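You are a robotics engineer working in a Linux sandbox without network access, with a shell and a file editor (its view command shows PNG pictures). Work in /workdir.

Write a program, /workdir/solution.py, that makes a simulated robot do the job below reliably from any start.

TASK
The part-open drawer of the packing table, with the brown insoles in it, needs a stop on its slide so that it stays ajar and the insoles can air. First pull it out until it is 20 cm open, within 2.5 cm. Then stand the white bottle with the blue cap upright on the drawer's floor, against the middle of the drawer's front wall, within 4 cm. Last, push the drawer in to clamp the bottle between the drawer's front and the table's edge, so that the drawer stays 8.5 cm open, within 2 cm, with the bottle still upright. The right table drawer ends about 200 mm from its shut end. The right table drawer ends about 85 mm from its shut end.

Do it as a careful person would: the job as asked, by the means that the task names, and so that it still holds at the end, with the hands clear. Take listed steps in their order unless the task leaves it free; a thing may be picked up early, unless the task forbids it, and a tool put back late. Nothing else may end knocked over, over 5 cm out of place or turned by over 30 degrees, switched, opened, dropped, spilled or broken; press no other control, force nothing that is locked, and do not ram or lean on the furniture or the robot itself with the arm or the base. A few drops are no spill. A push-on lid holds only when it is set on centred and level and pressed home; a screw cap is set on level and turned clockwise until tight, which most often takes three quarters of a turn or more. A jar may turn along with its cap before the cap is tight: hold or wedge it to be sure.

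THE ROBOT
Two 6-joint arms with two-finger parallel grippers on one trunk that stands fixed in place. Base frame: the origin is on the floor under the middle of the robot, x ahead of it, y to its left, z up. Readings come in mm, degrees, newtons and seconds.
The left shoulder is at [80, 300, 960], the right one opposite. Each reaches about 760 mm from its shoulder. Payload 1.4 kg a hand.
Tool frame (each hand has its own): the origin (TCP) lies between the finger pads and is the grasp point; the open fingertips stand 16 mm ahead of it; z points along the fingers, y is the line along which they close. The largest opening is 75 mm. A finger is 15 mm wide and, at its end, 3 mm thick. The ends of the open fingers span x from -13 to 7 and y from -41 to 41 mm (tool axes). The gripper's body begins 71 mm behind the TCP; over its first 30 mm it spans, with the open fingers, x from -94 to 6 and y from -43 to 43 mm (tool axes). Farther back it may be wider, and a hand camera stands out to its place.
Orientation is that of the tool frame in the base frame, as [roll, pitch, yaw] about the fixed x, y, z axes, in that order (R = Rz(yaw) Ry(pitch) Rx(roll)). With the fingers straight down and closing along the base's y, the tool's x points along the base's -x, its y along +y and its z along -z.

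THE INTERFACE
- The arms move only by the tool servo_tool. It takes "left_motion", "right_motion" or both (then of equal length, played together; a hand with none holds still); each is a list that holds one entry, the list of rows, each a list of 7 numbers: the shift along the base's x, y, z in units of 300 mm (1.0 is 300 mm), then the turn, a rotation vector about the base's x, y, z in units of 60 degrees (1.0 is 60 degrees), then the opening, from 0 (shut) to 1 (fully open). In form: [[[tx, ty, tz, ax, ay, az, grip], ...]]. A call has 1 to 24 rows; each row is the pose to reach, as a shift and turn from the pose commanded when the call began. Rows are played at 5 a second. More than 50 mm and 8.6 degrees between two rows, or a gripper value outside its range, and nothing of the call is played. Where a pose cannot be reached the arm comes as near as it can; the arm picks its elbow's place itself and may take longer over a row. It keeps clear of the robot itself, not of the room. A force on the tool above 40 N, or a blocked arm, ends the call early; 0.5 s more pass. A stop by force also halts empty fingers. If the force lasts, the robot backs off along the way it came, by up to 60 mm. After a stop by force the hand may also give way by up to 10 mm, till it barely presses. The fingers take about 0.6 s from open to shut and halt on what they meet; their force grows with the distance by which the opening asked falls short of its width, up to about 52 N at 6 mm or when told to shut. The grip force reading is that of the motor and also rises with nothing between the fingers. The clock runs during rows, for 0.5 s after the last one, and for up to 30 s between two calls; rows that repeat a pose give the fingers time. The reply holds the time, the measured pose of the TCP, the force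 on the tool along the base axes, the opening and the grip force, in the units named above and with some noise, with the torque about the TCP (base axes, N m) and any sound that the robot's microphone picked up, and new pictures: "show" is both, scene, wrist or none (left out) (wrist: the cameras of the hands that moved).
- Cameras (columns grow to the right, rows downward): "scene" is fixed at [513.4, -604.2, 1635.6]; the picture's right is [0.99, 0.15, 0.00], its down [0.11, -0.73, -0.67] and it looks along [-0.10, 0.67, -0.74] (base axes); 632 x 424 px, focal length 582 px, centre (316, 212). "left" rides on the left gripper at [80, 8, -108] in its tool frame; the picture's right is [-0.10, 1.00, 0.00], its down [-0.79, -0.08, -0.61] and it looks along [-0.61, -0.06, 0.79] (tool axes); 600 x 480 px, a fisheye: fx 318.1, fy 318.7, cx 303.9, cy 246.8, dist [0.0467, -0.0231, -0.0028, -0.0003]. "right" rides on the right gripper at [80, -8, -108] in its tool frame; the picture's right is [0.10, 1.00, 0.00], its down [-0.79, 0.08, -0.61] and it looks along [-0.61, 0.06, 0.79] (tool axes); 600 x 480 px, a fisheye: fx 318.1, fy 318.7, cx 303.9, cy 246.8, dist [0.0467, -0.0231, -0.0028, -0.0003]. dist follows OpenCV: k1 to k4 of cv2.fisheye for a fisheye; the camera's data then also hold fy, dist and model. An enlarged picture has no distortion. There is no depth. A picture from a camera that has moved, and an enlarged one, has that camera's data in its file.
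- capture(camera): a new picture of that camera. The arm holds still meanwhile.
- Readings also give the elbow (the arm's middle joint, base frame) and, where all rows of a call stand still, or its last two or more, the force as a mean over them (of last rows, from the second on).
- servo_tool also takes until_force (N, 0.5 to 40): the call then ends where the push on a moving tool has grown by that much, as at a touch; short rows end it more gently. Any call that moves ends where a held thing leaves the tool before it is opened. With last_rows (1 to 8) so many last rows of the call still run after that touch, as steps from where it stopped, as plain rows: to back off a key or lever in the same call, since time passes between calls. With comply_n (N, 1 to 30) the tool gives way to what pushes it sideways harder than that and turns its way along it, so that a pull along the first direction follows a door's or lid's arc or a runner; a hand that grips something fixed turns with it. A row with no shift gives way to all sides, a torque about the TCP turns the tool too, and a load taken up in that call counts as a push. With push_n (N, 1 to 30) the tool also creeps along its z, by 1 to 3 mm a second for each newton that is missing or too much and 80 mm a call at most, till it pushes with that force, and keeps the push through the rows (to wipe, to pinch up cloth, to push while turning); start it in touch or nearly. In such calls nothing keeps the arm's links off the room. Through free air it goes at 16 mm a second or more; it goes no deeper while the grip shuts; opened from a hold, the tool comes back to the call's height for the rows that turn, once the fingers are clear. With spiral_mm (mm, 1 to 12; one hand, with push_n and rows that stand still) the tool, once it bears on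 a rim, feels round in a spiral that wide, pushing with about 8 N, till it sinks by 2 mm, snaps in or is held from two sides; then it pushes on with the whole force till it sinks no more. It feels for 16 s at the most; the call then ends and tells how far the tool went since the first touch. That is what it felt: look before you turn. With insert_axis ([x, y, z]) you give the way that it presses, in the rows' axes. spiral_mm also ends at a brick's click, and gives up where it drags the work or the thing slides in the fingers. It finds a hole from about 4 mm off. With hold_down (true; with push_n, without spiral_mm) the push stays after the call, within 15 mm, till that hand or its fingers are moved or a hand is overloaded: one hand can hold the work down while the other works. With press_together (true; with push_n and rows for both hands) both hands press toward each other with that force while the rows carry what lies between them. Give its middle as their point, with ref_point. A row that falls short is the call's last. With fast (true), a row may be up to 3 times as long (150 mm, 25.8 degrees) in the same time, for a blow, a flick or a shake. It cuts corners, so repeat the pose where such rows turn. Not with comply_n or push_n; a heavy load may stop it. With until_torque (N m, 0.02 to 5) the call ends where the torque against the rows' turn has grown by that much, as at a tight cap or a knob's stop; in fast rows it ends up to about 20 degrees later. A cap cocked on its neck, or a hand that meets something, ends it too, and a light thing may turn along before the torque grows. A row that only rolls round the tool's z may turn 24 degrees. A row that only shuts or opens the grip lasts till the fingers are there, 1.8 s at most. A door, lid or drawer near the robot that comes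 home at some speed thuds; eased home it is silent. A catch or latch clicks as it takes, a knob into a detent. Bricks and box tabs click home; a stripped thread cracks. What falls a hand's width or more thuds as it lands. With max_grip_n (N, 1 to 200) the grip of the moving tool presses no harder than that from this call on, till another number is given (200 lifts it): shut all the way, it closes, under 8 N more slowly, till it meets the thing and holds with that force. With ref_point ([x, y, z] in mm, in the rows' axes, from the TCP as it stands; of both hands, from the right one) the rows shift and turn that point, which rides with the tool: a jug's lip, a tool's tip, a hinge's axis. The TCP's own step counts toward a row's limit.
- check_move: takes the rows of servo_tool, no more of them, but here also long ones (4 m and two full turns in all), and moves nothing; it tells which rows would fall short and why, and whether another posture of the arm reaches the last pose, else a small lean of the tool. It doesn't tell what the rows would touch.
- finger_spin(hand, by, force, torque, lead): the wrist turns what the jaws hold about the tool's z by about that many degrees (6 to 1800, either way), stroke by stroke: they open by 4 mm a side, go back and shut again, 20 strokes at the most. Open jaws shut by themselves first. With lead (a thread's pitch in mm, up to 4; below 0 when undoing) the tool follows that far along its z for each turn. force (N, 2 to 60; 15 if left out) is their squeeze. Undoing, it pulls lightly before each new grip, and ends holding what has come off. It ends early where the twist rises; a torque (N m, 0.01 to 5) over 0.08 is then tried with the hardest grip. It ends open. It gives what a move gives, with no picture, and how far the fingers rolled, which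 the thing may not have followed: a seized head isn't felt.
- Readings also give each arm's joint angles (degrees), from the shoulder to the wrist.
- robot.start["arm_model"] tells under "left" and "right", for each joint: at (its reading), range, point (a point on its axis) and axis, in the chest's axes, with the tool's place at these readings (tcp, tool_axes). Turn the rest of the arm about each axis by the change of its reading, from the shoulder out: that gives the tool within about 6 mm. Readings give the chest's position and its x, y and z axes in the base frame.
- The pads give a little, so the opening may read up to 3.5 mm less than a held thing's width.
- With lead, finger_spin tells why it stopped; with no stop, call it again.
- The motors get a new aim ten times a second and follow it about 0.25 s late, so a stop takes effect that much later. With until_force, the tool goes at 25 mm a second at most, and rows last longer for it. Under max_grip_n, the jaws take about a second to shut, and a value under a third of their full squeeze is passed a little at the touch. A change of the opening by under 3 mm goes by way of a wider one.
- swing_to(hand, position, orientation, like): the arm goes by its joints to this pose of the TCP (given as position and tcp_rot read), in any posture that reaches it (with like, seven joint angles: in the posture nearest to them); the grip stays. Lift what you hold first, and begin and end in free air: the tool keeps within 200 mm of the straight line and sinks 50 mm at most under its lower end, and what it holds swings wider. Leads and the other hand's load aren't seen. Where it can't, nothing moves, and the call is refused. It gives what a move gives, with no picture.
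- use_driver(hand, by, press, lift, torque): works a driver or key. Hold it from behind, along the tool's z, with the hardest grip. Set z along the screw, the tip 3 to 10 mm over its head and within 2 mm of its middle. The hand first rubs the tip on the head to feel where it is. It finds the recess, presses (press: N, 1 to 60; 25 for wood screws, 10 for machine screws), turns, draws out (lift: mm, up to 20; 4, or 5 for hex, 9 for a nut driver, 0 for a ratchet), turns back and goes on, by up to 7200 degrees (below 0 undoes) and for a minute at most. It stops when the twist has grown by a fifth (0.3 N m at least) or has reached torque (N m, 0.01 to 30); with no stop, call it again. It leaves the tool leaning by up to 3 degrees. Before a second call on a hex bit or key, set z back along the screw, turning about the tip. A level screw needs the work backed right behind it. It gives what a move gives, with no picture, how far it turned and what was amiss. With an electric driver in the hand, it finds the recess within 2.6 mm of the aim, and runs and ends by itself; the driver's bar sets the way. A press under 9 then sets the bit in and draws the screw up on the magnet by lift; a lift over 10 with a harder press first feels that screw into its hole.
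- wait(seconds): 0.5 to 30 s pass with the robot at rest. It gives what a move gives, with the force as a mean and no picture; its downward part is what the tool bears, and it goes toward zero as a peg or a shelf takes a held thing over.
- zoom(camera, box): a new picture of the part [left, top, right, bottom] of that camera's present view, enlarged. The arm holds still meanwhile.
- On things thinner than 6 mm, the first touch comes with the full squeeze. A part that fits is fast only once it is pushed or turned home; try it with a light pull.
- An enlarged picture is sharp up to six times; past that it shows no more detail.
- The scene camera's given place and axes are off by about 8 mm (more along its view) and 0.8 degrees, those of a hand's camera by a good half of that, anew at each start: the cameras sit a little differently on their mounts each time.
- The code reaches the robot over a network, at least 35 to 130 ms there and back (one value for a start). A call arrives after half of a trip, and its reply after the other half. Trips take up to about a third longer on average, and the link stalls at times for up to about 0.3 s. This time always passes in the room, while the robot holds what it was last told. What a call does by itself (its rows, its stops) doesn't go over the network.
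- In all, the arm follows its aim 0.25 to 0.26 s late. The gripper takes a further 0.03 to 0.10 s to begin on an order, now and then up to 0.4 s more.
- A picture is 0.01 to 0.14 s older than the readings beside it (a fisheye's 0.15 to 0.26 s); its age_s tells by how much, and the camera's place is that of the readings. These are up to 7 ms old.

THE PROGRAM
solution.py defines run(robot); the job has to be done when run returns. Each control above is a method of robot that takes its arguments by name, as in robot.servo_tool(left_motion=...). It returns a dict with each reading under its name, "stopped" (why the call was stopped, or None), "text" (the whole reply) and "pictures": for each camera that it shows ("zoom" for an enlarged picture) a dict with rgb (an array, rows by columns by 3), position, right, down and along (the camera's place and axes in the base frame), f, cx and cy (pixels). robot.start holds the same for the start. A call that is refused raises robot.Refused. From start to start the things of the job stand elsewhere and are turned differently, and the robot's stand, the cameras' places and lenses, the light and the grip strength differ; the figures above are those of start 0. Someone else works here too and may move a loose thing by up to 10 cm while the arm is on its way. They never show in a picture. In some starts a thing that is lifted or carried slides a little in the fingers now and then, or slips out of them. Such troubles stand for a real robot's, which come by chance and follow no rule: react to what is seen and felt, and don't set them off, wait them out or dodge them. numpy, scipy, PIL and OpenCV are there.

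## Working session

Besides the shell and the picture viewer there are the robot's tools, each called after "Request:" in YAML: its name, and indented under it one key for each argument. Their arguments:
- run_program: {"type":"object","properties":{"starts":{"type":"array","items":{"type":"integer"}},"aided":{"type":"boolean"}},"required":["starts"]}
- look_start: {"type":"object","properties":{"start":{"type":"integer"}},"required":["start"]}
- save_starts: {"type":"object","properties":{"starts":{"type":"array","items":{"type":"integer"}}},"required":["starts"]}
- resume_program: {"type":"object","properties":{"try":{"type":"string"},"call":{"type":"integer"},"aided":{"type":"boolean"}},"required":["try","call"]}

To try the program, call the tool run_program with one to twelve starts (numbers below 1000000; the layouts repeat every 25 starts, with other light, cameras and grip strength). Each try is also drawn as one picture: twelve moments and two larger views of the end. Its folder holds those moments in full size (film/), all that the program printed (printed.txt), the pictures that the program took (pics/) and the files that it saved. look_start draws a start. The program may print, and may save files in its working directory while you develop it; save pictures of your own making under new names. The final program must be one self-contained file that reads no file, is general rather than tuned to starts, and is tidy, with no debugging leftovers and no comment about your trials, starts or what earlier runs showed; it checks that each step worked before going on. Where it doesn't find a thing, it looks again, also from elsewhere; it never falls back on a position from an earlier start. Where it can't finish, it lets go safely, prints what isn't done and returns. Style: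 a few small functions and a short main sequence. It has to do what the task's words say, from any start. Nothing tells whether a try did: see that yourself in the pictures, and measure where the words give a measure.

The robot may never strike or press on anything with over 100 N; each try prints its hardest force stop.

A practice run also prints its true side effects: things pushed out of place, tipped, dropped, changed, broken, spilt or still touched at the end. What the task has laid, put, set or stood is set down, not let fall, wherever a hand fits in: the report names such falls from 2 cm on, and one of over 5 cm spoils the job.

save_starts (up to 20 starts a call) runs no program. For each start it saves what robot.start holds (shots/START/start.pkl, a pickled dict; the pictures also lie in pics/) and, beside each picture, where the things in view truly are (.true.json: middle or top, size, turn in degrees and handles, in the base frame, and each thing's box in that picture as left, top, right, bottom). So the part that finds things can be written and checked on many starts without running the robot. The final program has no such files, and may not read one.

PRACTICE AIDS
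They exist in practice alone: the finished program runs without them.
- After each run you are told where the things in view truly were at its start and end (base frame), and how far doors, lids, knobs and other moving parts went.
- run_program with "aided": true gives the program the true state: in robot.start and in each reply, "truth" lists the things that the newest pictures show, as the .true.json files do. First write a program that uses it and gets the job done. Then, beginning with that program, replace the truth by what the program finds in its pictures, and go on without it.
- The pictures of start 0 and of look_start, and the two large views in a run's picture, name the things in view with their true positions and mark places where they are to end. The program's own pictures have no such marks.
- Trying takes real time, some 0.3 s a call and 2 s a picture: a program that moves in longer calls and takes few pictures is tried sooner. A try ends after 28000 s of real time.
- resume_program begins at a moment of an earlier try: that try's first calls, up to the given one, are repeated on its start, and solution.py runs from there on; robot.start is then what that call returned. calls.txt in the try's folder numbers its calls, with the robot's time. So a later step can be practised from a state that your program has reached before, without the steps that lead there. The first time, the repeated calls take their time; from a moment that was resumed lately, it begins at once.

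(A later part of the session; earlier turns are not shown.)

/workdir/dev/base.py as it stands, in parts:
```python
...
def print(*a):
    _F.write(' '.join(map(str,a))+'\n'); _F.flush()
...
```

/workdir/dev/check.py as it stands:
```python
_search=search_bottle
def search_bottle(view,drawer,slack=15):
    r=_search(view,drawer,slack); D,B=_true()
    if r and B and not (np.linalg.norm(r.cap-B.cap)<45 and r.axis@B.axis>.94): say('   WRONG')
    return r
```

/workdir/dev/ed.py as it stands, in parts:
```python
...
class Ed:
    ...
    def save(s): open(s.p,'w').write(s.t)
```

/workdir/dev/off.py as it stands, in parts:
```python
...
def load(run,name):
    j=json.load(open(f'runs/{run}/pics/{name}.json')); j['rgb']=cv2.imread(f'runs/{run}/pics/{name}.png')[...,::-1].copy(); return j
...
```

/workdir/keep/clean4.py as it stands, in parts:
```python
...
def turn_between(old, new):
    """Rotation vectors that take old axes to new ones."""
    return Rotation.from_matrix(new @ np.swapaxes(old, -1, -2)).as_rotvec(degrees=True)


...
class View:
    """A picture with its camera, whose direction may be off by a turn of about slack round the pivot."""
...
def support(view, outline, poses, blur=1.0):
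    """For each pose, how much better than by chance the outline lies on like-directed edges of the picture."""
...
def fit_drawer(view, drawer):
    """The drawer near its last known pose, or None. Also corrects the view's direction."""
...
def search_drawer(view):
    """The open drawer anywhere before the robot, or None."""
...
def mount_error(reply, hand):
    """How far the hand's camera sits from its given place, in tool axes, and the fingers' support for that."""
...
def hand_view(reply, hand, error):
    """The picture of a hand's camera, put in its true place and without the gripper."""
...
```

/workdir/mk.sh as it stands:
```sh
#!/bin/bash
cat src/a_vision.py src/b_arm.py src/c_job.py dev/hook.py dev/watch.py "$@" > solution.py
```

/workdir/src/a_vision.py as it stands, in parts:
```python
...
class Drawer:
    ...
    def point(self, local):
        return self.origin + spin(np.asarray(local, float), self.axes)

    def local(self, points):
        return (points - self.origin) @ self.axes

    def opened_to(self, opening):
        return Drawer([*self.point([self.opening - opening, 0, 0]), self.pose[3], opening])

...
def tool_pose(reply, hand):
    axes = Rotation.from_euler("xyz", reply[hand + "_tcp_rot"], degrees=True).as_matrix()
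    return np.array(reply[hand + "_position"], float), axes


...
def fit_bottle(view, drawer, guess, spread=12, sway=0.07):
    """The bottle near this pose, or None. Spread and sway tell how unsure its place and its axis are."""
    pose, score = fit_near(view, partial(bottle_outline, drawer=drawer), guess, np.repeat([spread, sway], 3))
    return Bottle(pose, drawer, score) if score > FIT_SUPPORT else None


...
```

View /workdir/pics/slips040.png

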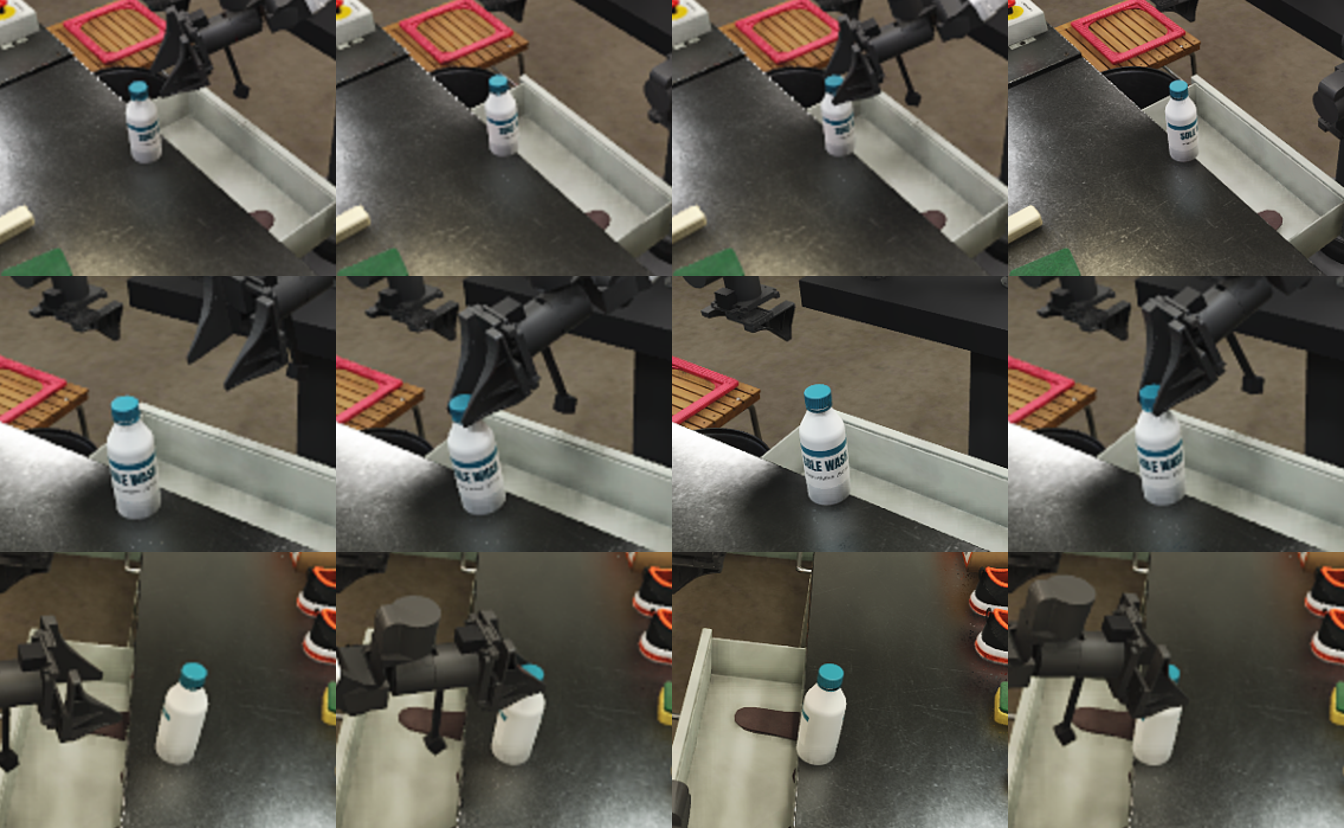

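```bash
cd /workdir && ./mk.sh dev/check.py && wc -l solution.py
```

```text
978 solution.py
```

Request:
run_program:
  starts: [34404]
  aided: true

```text
start 34404: the program ran to its end; ended at 124 s after 75 calls; force stops 0; side effects: none; picture: runs/041_start34404/film.png
truly, at the start (base frame, mm): right table drawer middle [609.0, 30.0, 732.0], slid to 140.0 (shut 0.0, open 340.0); sole wash bottle middle [661.0, -30.0, 919.0], turned -100.0 degrees; right insole middle [645.0, 149.0, 709.0], turned -92.0 degrees; right insole middle [651.0, 151.0, 706.0], turned -89.0 degrees; lid middle [661.0, -30.0, 993.0], turned -100.0 degrees; emergency stop button middle [679.0, -572.0, 929.0], slid to 0.0 (shut 0.0, open 8.0); red stop button middle [679.0, -638.0, 912.0], slid to -0.0 (shut 0.0, open 4.0)
truly, at the end (base frame, mm): right table drawer middle [664.0, 30.0, 732.0], slid to 84.6 (shut 0.0, open 340.0); sole wash bottle middle [570.0, 35.0, 783.0], turned -85.0 degrees; lid middle [570.0, 35.0, 858.0], turned -85.0 degrees; right insole middle [700.0, 149.0, 709.0], turned -92.0 degrees; right insole middle [707.0, 151.0, 706.0], turned -89.0 degrees; emergency stop button middle [679.0, -572.0, 929.0], slid to 0.0 (shut 0.0, open 8.0); red stop button middle [679.0, -638.0, 912.0], slid to -0.0 (shut 0.0, open 4.0)
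truly, parts that move: right table drawer slides from 0 (shut) to 340 (open) mm: 140 at the start, 84.5 to 197.3 on the way, 84.6 at the end; emergency stop button slides from 0 (shut) to 8 (open) mm: 0 at the start, 0 to 0 on the way, 0 at the end; red stop button slides from 0 (shut) to 4 (open) mm: -0 at the start, -0 to -0 on the way, -0 at the end; detector power button slides from 0 (shut) to 3 (open) mm: -0 at the start, -0 to -0 on the way, -0 at the end; small right shoe strap turns from 0 (shut) to 47 (open) degrees: 22 at the start, 22 to 22 on the way, 22 at the end; small right shoe strap root turns from 0 (shut) to 33 (open) degrees: 8 at the start, 8 to 8 on the way, 8 at the end
```

```bash
cd /workdir && cp keep/clean4.py solution.py && grep -n "drawer \|fit_bottle\|search_bottle\|>>" runs/041_start34404/trace.txt | cut -c1-200; ls runs/040_start34404/pics | grep png | tr '\n' ' '; echo; cat runs/040_start34404/pics/003_left.json; echo; cat dev/fits.py | head -50
```

```text
2:   drawer 0.42 [484.6  46.1 704.8  -0.3 139.6] err [ 1.6 16.1  0.8 -0.3 -0.4] fix [ 0.  -0.2 -0.1] 0.6 s
4:   drawer 0.3 [482.2  26.6 705.6  -0.2 139.4] err [-0.8 -3.4  1.6 -0.2 -0.6] fix [ 0.5  0.8 -0.6] 0.9 s
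6:   drawer 0.38 [480.1  29.9 702.1  -0.2 137.4] err [-2.9 -0.1 -1.9 -0.2 -2.6] fix [ 0.7  2.3 -1.1] 0.8 s
7:>> slide 200.0
12:   drawer 0.38 [481.4  19.4 707.2  -0.2 139.8] err [ -1.6 -10.6   3.2  -0.2  -0.2] fix [ 2.1  1.4 -0.6] 0.9 s
22:   drawer 0.39 [423.6  18.2 707.5  -0.2 198.9] err [ -2.4 -11.8   3.5  -0.2   1.6] fix [ 2.5  0.9 -0.7] 0.8 s
26:>> find_bottle
28:   drawer 0.44 [424.6  42.2 706.6  -0.2 198.1] err [-1.4 12.2  2.6 -0.2  0.8] fix [-0.1  0.   0.1] 0.7 s
29:   search_bottle 0.43 cap [236.7 -60.9 290.6] foot [236.9 -59.9 137.6] tilt 0 | true cap [235. -60. 289.] foot [235. -60. 136.] abs err [ 0.1 10.6  4.3] 1.0 s
30:>> plan_grasp
32:>> close_in
36:   drawer 0.19 None err None fix [-1.6  1.7  0.2] 0.8 s
37:   search_bottle 0.43 cap [240.  -57.4 301.7] foot [237.4 -57.7 148.7] tilt 1 | true cap [235. -60. 289.] foot [235. -60. 136.] abs err [-2.6  1.8 10.8] 4.2 s
38:>> plan_grasp
43:   fit_bottle 0.41 cap [241.6 -59.6 301.3] foot [238.5 -60.2 148.3] tilt 1 | true cap [235. -60. 289.] foot [235. -60. 136.] abs err [-1.  -0.4 10.4] 1.5 s
46:   fit_bottle 0.44 cap [240.6 -59.2 300. ] foot [239.2 -59.2 147. ] tilt 1 | true cap [235. -60. 289.] foot [235. -60. 136.] abs err [-2.   0.   9.1] 1.5 s
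49:   fit_bottle 0.45 cap [240.  -58.5 299.2] foot [240.9 -57.7 146.2] tilt 0 | true cap [235. -60. 289.] foot [235. -60. 136.] abs err [-2.7  0.7  8.3] 1.6 s
52:>> carry_in
60:>> line_up
64:   drawer 0.32 [423.8  22.9 704.1  -0.2 194.6] err [-2.2 -7.1  0.1 -0.2 -2.7] fix [ 0.4  3.4 -0.3] 0.7 s
65:   fit_bottle 0.32 cap [ 73.8   4.8 201. ] foot [70.3 -1.1 48.1] tilt 3 | true cap [ 70.  -4. 200.] foot [72.1 -8.1 47.1] abs err [1.5 1.3 1.1] 1.5 s
69:   fit_bottle 0.34 cap [ 58.7   7.4 188.9] foot [58.9  7.  35.9] tilt 0 | true cap [ 55.  -2. 188.] foot [61.2  2.1 35.2] abs err [1.5 2.  1.1] 1.5 s
72:   fit_bottle 0.32 cap [ 46.5   6.3 179.8] foot [46.6  6.  26.8] tilt 0 | true cap [ 43.  -1. 179.] foot [49.2  1.1 26.1] abs err [ 1.3 -0.   0.9] 1.6 s
74:>> lower 16.60843688777308
79:>> let_go
84:>> stands
85:   drawer 0.35 [428.   27.6 705.2  -0.2 196.4] err [ 2.  -2.4  1.2 -0.2 -0.9] fix [ 0.4  1.6 -0.3] 0.8 s
86:   fit_bottle 0.39 cap [ 37.1   4.2 152.6] foot [36.1  5.1 -0.4] tilt 0 | true cap [ 37.   5. 153.] foot [37.  5.  0.] abs err [ 2.2 -3.3  0.8] 1.5 s
87:>> yes
88:>> slide 85.0
95:   drawer 0.37 [423.1  17.5 707.4  -0.2 198.4] err [ -2.9 -12.5   3.4  -0.2   1.1] fix [ 2.4  0.8 -0.6] 0.7 s
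105:   drawer 0.36 [538.1  22.7 709.1  -0.2  83.6] err [ 0.1 -7.3  5.1 -0.2 -1. ] fix [ 1.8  1.8 -1. ] 0.7 s
110:>> stands
111:   drawer 0.39 [539.1  40.7 706.7  -0.2  84.7] err [ 1.1 10.7  2.7 -0.2  0.1] fix [-0.2 -0.   0.1] 0.5 s
112:   fit_bottle 0.25 cap [ 29.3   4.  152.4] foot [27.9  3.9 -0.6] tilt 1 | true cap [ 32.   5. 154.] foot [32.  5.  1.] abs err [-1.5  9.6  1.1] 1.4 s
113:>> yes
000_left.png 000_right.png 000_scene.png 001_scene.png 002_right.png 003_left.png 008_left.png 019_left.png 024_scene.png 028_right.png 033_right.png 037_right.png 039_right.png 053_left.png 057_left.png 060_left.png 075_left.png 084_left.png 096_left.png 101_scene.png 
{"position": [319.0, 305.9, 992.2], "right": [0.107, 0.9942, 0.0059], "down": [0.7812, -0.0877, 0.6181], "along": [0.6151, -0.0615, -0.7861], "f": 318.1, "cx": 303.9, "cy": 246.8, "fy": 318.7, "dist": [0.0467, -0.0231, -0.0028, -0.0003], "model": "fisheye", "age_s": 0.172}
import sys; sys.path[:0]=['src','dev']
from t1 import *
from functools import partial
def thing(r,name): return ([t for t in r.get('truth',[]) if t['name']==name]+[None])[0]
def records(run):
    L=dict(pickle.load(open(f'runs/{run}/log.pkl','rb')))
    for f in pickle.load(open(f'runs/{run}/fits.pkl','rb')):
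        r=L[f['n']]; cam=list(r['pictures'])[0]; v=View(r['pictures'][cam])
        v.place,v.axes,v.pivot,v.slack=f['place'],f['axes'],f['pivot'],f['slack']; v.free=np.unpackbits(f['free'])[:v.free.size].reshape(v.free.shape).astype(np.float32)
        b,l,d=thing(r,'sole wash bottle'),thing(r,'lid'),thing(r,'right table drawer')
        f.update(view=v,cam=cam,run=run,B=b and l and Bottle([*l['centre'],*(np.array(l['centre'])-b['centre'])],None),D=d and Drawer(true_drawer([d])))
        yield f
def picture(f,pose=None,k=1):
    v=f['view']; pose=f['pose'] if pose is None else pose
    o=drawer_outline if f['fn']=='fit_drawer' else partial(bottle_outline,drawer=Drawer(f['drawer']))
    im=cv2.resize((v.rgb*(0.6+0.4*v.free[...,None])).astype(np.uint8),None,fx=k,fy=k,interpolation=cv2.INTER_CUBIC)
    if pose is not None: draw(v,o,pose,k,im)
    cv2.putText(im,f"{f['run']} {f['n']} {f['cam']} {f['fn']} {f['score']}",(4,14),0,.5,(255,255,0),1)
    return im
if __name__=='__main__':
    run=sys.argv[1]; want=sys.argv[2:]
    F={(str(f['n'])+('d' if f['fn']=='fit_drawer' else '')):f for f in records(run)}
    save([picture(F[w]) for w in want],3 if len(want)>4 else 2)
```

Request:
save_starts:
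  starts: [34404]

```text
shots/34404: start.pkl, pics/000_scene.true.json, pics/000_right.true.json, pics/000_left.true.json
```

```bash
cd /workdir && cat > dev/replay.py <<'E'
import sys,json,pickle; sys.path[:0]=['.']
import numpy as np
from PIL import Image
import importlib.util
spec=importlib.util.spec_from_file_location('s','keep/clean4.py'); S=importlib.util.module_from_spec(spec); spec.loader.exec_module(S)
run,start=sys.argv[1:3]
st=pickle.load(open(f'shots/{start}/start.pkl','rb'))
def pic(n):
    p=json.load(open(f'runs/{run}/pics/{n}.json')); p['rgb']=np.array(Image.open(f'runs/{run}/pics/{n}.png').convert('RGB')); return p
D=S.search_drawer(S.View(pic('001_scene'))); print('scene',D.pose.round(1))
for n,h in (('002_right','right'),('003_left','left')):
    r={**st,'pictures':{h:pic(n)}}
    m,sc=S.mount_error(r,h); v=S.hand_view(r,h,m); a0=v.axes.copy()
    d=S.fit_drawer(v,D); print(h,'mount',m.round(1),round(sc,2),None if d is None else d.pose.round(1),S.turn_between(a0,v.axes).round(1), d and S.support(v,S.drawer_outline,np.r_[d.pose,0,0,0]).round(2))
    D=d or D
E
python dev/replay.py 040_start34404 34404; sed -n 56,80p runs/041_start34404/trace.txt | cut -c1-170
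```

```text
scene [ 4.846e+02  4.610e+01  7.048e+02 -3.000e-01  1.396e+02]
right mount [ 3.7 -0.9 -6.1] 0.53 [ 4.828e+02  3.620e+01  7.015e+02 -3.000e-01  1.407e+02] [1.2 1.5 0.2] [0.29]
left mount [1.  0.9 0.7] 0.52 [ 4.824e+02  3.060e+01  6.997e+02 -2.000e-01  1.390e+02] [ 1.   2.1 -0.8] [0.38]
36 R t 59.8 2 d [-5.4  2.8  8. ] [-0.4 -1.2  0.6] -> [525.6, -29.7, 1029.6] [179.8, 69.6, -145.0] F [4.7, 1.4, -1.7] gap 30.4 58.5 
37 R t 62.0 8 d [  -0.8    0.6 -123.1] [-0.3  0.1 -0.2] -> [520.3, -26.9, 916.8] [-179.7, 70.4, -144.3] F [-0.4, -0.9, -0.6] gap 30.4 58.1 
38 R t 62.9 2 d [  4.5  -2.2 -10.3] [-0.6  0.9 -0.4] -> [520.9, -30.3, 903.2] [-179.2, 68.9, -144.2] F [-2.3, -1.1, -1.1] gap 30.4 58.2 
39 R t 64.5 5 d [-32.3  60.2   3.3] [ 0.4 -0.2 -0. ] -> [490.7, 27.1, 908.6] [-176.7, 69.6, -141.4] F [-3.2, -2.5, -1.0] gap 30.4 58.4 
>> line_up
40 L t 68.0 14 d [ 64.8 -99.2  20.2] [-25.4 -24.4 -87.5] -> [459.5, 202.6, 905.5] [-179.7, 31.5, 90.2] F [-9.1, 1.2, -1.6] gap 75.0 0.0 
41 L t 68.9 2 d [ 4.7 -2.6  1.6] [-0.5 -0.3 -0.3] -> [464.2, 200.4, 907.8] [179.8, 31.8, 89.8] F [-4.5, 0.0, -0.8] gap 75.0 0.0 
42 capture {'camera': 'left'} B[497.0, 24.0, 830.0] tilt 1 cap[496.0, 26.0, 904.0] open 197.3
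   drawer 0.32 [423.8  22.9 704.1  -0.2 194.6] err [-2.2 -7.1  0.1 -0.2 -2.7] fix [ 0.4  3.4 -0.3] 0.7 s
   fit_bottle 0.32 cap [ 73.8   4.8 201. ] foot [70.3 -1.1 48.1] tilt 3 | true cap [ 70.  -4. 200.] foot [72.1 -8.1 47.1] abs err [1.5 1.3 1.1] 1.5 s
43 R t 72.6 4 d [-15.8   2.8 -12.1] [ 2.2 -1.3  0. ] -> [477.3, 31.0, 899.6] [-178.6, 71.6, -143.3] F [1.0, -0.3, 0.5] gap 30.4 59.0 
44 R t 73.6 2 d [-2.4 -1.1 -3.1] [ 0.5 -0.1  0.1] -> [476.0, 29.6, 896.7] [179.7, 72.1, -145.1] F [-2.0, -1.8, 1.9] gap 30.4 58.6 
45 capture {'camera': 'left'} B[484.0, 30.0, 818.0] tilt 2 cap[481.0, 28.0, 892.0] open 197.3
   fit_bottle 0.34 cap [ 58.7   7.4 188.9] foot [58.9  7.  35.9] tilt 0 | true cap [ 55.  -2. 188.] foot [61.2  2.1 35.2] abs err [1.5 2.  1.1] 1.5 s
46 R t 76.4 3 d [-12.7   0.4  -8.9] [0.1 0.1 0. ] -> [463.1, 30.6, 887.9] [180.0, 72.0, -144.5] F [-0.2, 0.6, -0.3] gap 30.4 58.2 
47 capture {'camera': 'left'} B[472.0, 30.0, 809.0] tilt 2 cap[469.0, 29.0, 883.0] open 197.3
   fit_bottle 0.32 cap [ 46.5   6.3 179.8] foot [46.6  6.  26.8] tilt 0 | true cap [ 43.  -1. 179.] foot [49.2  1.1 26.1] abs err [ 1.3 -0.   0.9] 1.6 s
48 R t 79.4 4 d [-16.5  -0.6 -10.8] [ 0.1  0.  -0. ] -> [447.9, 30.6, 877.6] [179.5, 72.7, -145.3] F [0.5, -0.6, 0.6] gap 30.4 59.1 
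>> lower 16.60843688777308
49 R t 80.7 4 d [-0.  -0.  -8.3] [0. 0. 0.] -> [447.5, 30.9, 870.8] [179.6, 72.9, -145.3] F [0.8, -0.4, 0.7] gap 30.4 58.9 
50 R t 81.9 3 d [-0.  -0.  -4.9] [0. 0. 0.] -> [447.9, 31.1, 866.0] [179.6, 73.0, -145.3] F [0.2, 0.5, 1.6] gap 30.4 58.9 
51 R t 82.9 2 d [-0.  -0.  -2.5] [0. 0. 0.] -> [448.1, 30.7, 864.0] [179.6, 73.0, -145.4] F [2.3, 1.1, 0.1] gap 30.4 58.3 
52 R t 83.8 2 d [-0.  -0.  -2.5] [0. 0. 0.] -> [448.6, 30.7, 863.5] [179.5, 73.2, -145.5] F [-0.4, -0.5, 0.8] gap 30.4 58.9 
>> let_go
53 R t 85.6 5 d [0. 0. 0.] [0. 0. 0.] -> [450.3, 32.7, 869.0] [178.7, 74.6, -146.2] F [0.1, 0.5, 0.0] gap 67.3 0.0 
```

```bash
cd /workdir && python - <<'E'
from PIL import Image
ims=[Image.open(f'runs/040_start34404/pics/{n}.png').convert('RGB').resize((480,384)) for n in ('002_right','003_left','053_left','057_left','060_left','075_left')]
W=Image.new('RGB',(1440,768))
for i,im in enumerate(ims): W.paste(im,(i%3*480,i//3*384))
W.save('pics/o34404.png')
E
```

```text
(no output)
```

View /workdir/pics/o34404.png

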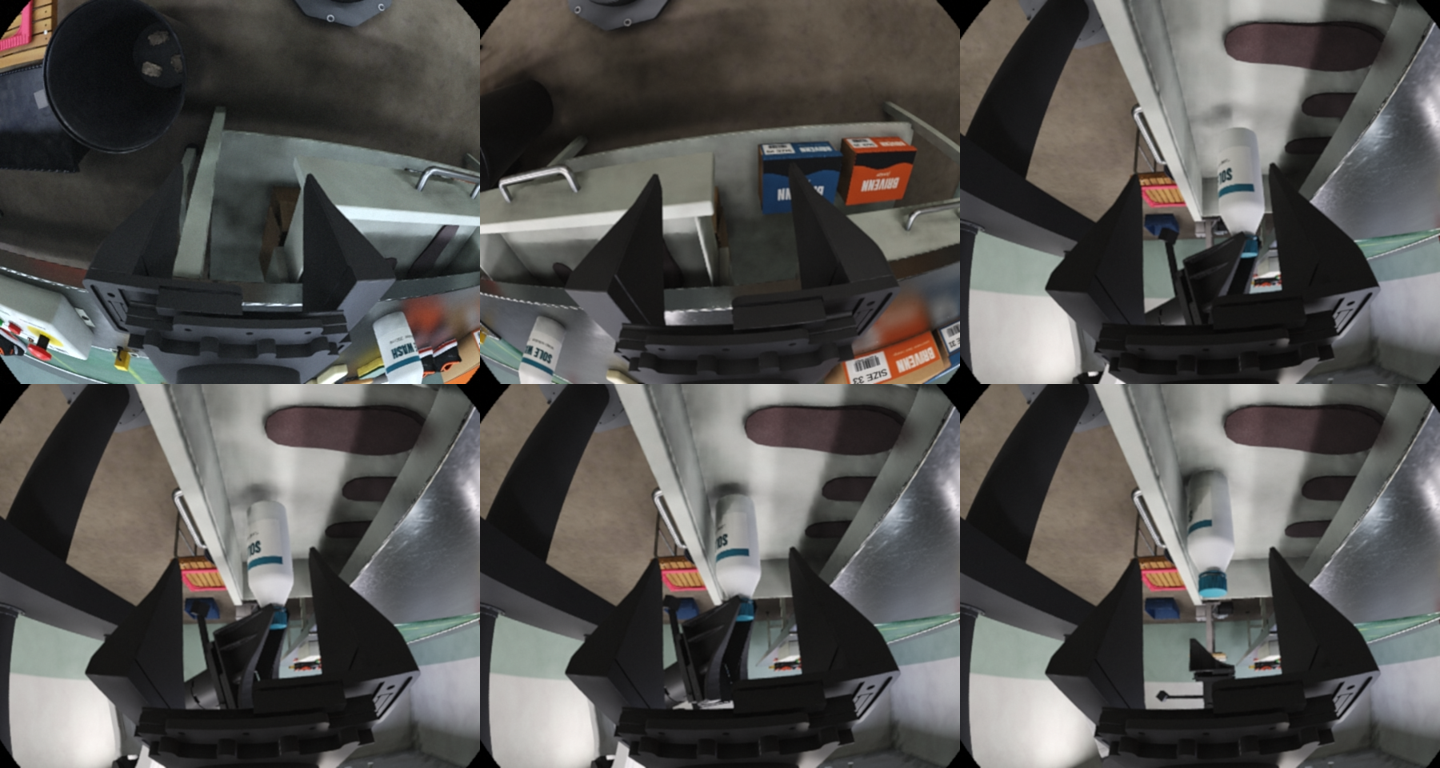

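```bash
cd /workdir && cat >> dev/replay.py <<'E'
np.set_printoptions(suppress=True)
from scipy.spatial.transform import Rotation as R
p0=pic('003_left'); t0,A0=S.tool_pose(st,'left')
C=lambda p:R.from_matrix(np.transpose([p[k] for k in('right','down','along')])).as_matrix()
camR=A0.T@C(p0); camP=A0.T@(np.array(p0['position'])-t0)
D=D.opened_to(198)
for n in sys.argv[3:]:
    p=pic(n); A=C(p)@camR.T; t=np.array(p['position'])-A@camP
    r={'left_position':t,'left_tcp_rot':R.from_matrix(A).as_euler('xyz',degrees=True),'left_finger_gap':75.,'pictures':{'left':p}}
    v=S.hand_view(r,'left',m); d=S.fit_drawer(v,D); print(n,'drawer',d.pose.round(1))
    x,z={'053_left':(70,200),'057_left':(58,189),'060_left':(46,180),'075_left':(33,153)}[n]
    for sp,sw in((8,.18),(8,.06),(20,.2)):
        b=S.fit_bottle(v,d,np.r_[d.point([x,0,z]),0,0,1],sp,sw)
        print('   ',sp,sw,b and (round(b.score,2),'cap',d.local(b.cap).round(),'foot',d.local(b.foot).round(),'tilt',round(b.tilt)))
E
python dev/replay.py 040_start34404 34404 053_left 057_left 060_left 075_left | sed 's/array//g; s/np.float64//g'; awk '{printf "%s:%s%s ", $1, $2, ($4=="capture"?"C":"")}' runs/040_start34404/calls.txt
```

```text
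scene [ 4.846e+02  4.610e+01  7.048e+02 -3.000e-01  1.396e+02]
right mount [ 3.7 -0.9 -6.1] 0.53 [ 4.828e+02  3.620e+01  7.015e+02 -3.000e-01  1.407e+02] [1.2 1.5 0.2] [0.29]
left mount [1.  0.9 0.7] 0.52 [ 4.824e+02  3.060e+01  6.997e+02 -2.000e-01  1.390e+02] [ 1.   2.1 -0.8] [0.38]
053_left drawer [427.5  28.9 705.3  -0.2 196.7]
    8 0.18 ((0.32), 'cap', ([ 72.,   4., 203.]), 'foot', ([74., -3., 50.]), 'tilt', 3)
    8 0.06 ((0.32), 'cap', ([ 72.,   3., 203.]), 'foot', ([74., -3., 50.]), 'tilt', 2)
    20 0.2 ((0.32), 'cap', ([ 72.,   5., 203.]), 'foot', ([74., -3., 50.]), 'tilt', 3)
057_left drawer [427.6  28.9 705.2  -0.3 196.3]
    8 0.18 ((0.34), 'cap', ([ 60.,   3., 187.]), 'foot', ([60.,  2., 34.]), 'tilt', 0)
    8 0.06 ((0.33), 'cap', ([ 60.,   3., 187.]), 'foot', ([60.,  2., 34.]), 'tilt', 0)
    20 0.2 ((0.33), 'cap', ([ 60.,   4., 188.]), 'foot', ([60.,  2., 35.]), 'tilt', 1)
060_left drawer [427.9  28.5 705.1  -0.3 196.4]
    8 0.18 ((0.34), 'cap', ([ 45.,   1., 176.]), 'foot', ([45.,  4., 23.]), 'tilt', 1)
    8 0.06 ((0.34), 'cap', ([ 45.,   2., 176.]), 'foot', ([45.,  3., 23.]), 'tilt', 1)
    20 0.2 ((0.34), 'cap', ([ 45.,   1., 176.]), 'foot', ([45.,  4., 23.]), 'tilt', 1)
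075_left drawer [427.2  30.3 704.7  -0.2 196.8]
    8 0.18 ((0.33), 'cap', ([ 38.,  14., 149.]), 'foot', ([38., 23., -4.]), 'tilt', 3)
    8 0.06 ((0.33), 'cap', ([ 38.,  15., 150.]), 'foot', ([38., 23., -3.]), 'tilt', 3)
    20 0.2 ((0.36), 'cap', ([ 39.,  23., 153.]), 'foot', ([38., 25., -0.]), 'tilt', 1)
1:0.1C 2:2.0C 3:3.2C 4:7.7 5:8.9 6:9.8 7:9.9C 8:12.8 9:14.6 10:16.6 11:17.7 12:18.7 13:20.9 14:22.4 15:23.4 16:23.5C 17:25.5 18:28.9 19:29.8 20:29.9C 21:35.1 22:36.1 23:36.2C 24:42.3 25:43.2 26:44.2 27:44.2C 28:47.0 29:48.0 30:48.1C 31:51.1 32:51.1C 33:53.7 34:55.6 35:56.9 36:58.0 37:60.2 38:62.4 39:63.4 40:64.9 41:68.3 42:69.2 43:69.3C 44:73.2 45:74.1 46:74.2C 47:77.0 48:78.0 49:78.0C 50:80.9 51:81.9 52:83.1 53:84.4 54:85.6 55:86.6 56:87.5 57:89.3 58:90.9 59:93.8 60:94.8 61:94.8C 62:100.9 63:101.8 64:102.8 65:106.2 66:107.3 67:108.3 68:108.3C 69:111.3 70:112.3 71:114.1 72:117.4 73:118.6 74:119.6 75:121.3 76:122.9 77:124.0 78:124.1C 79:126.0 80:129.4 81:130.3 82:130.4C 
```

```bash
cd /workdir && cmp solution.py keep/clean4.py && cmp solution.py runs/040_start30000/solution.py && echo "clean file in place"
```

```text
clean file in place
```

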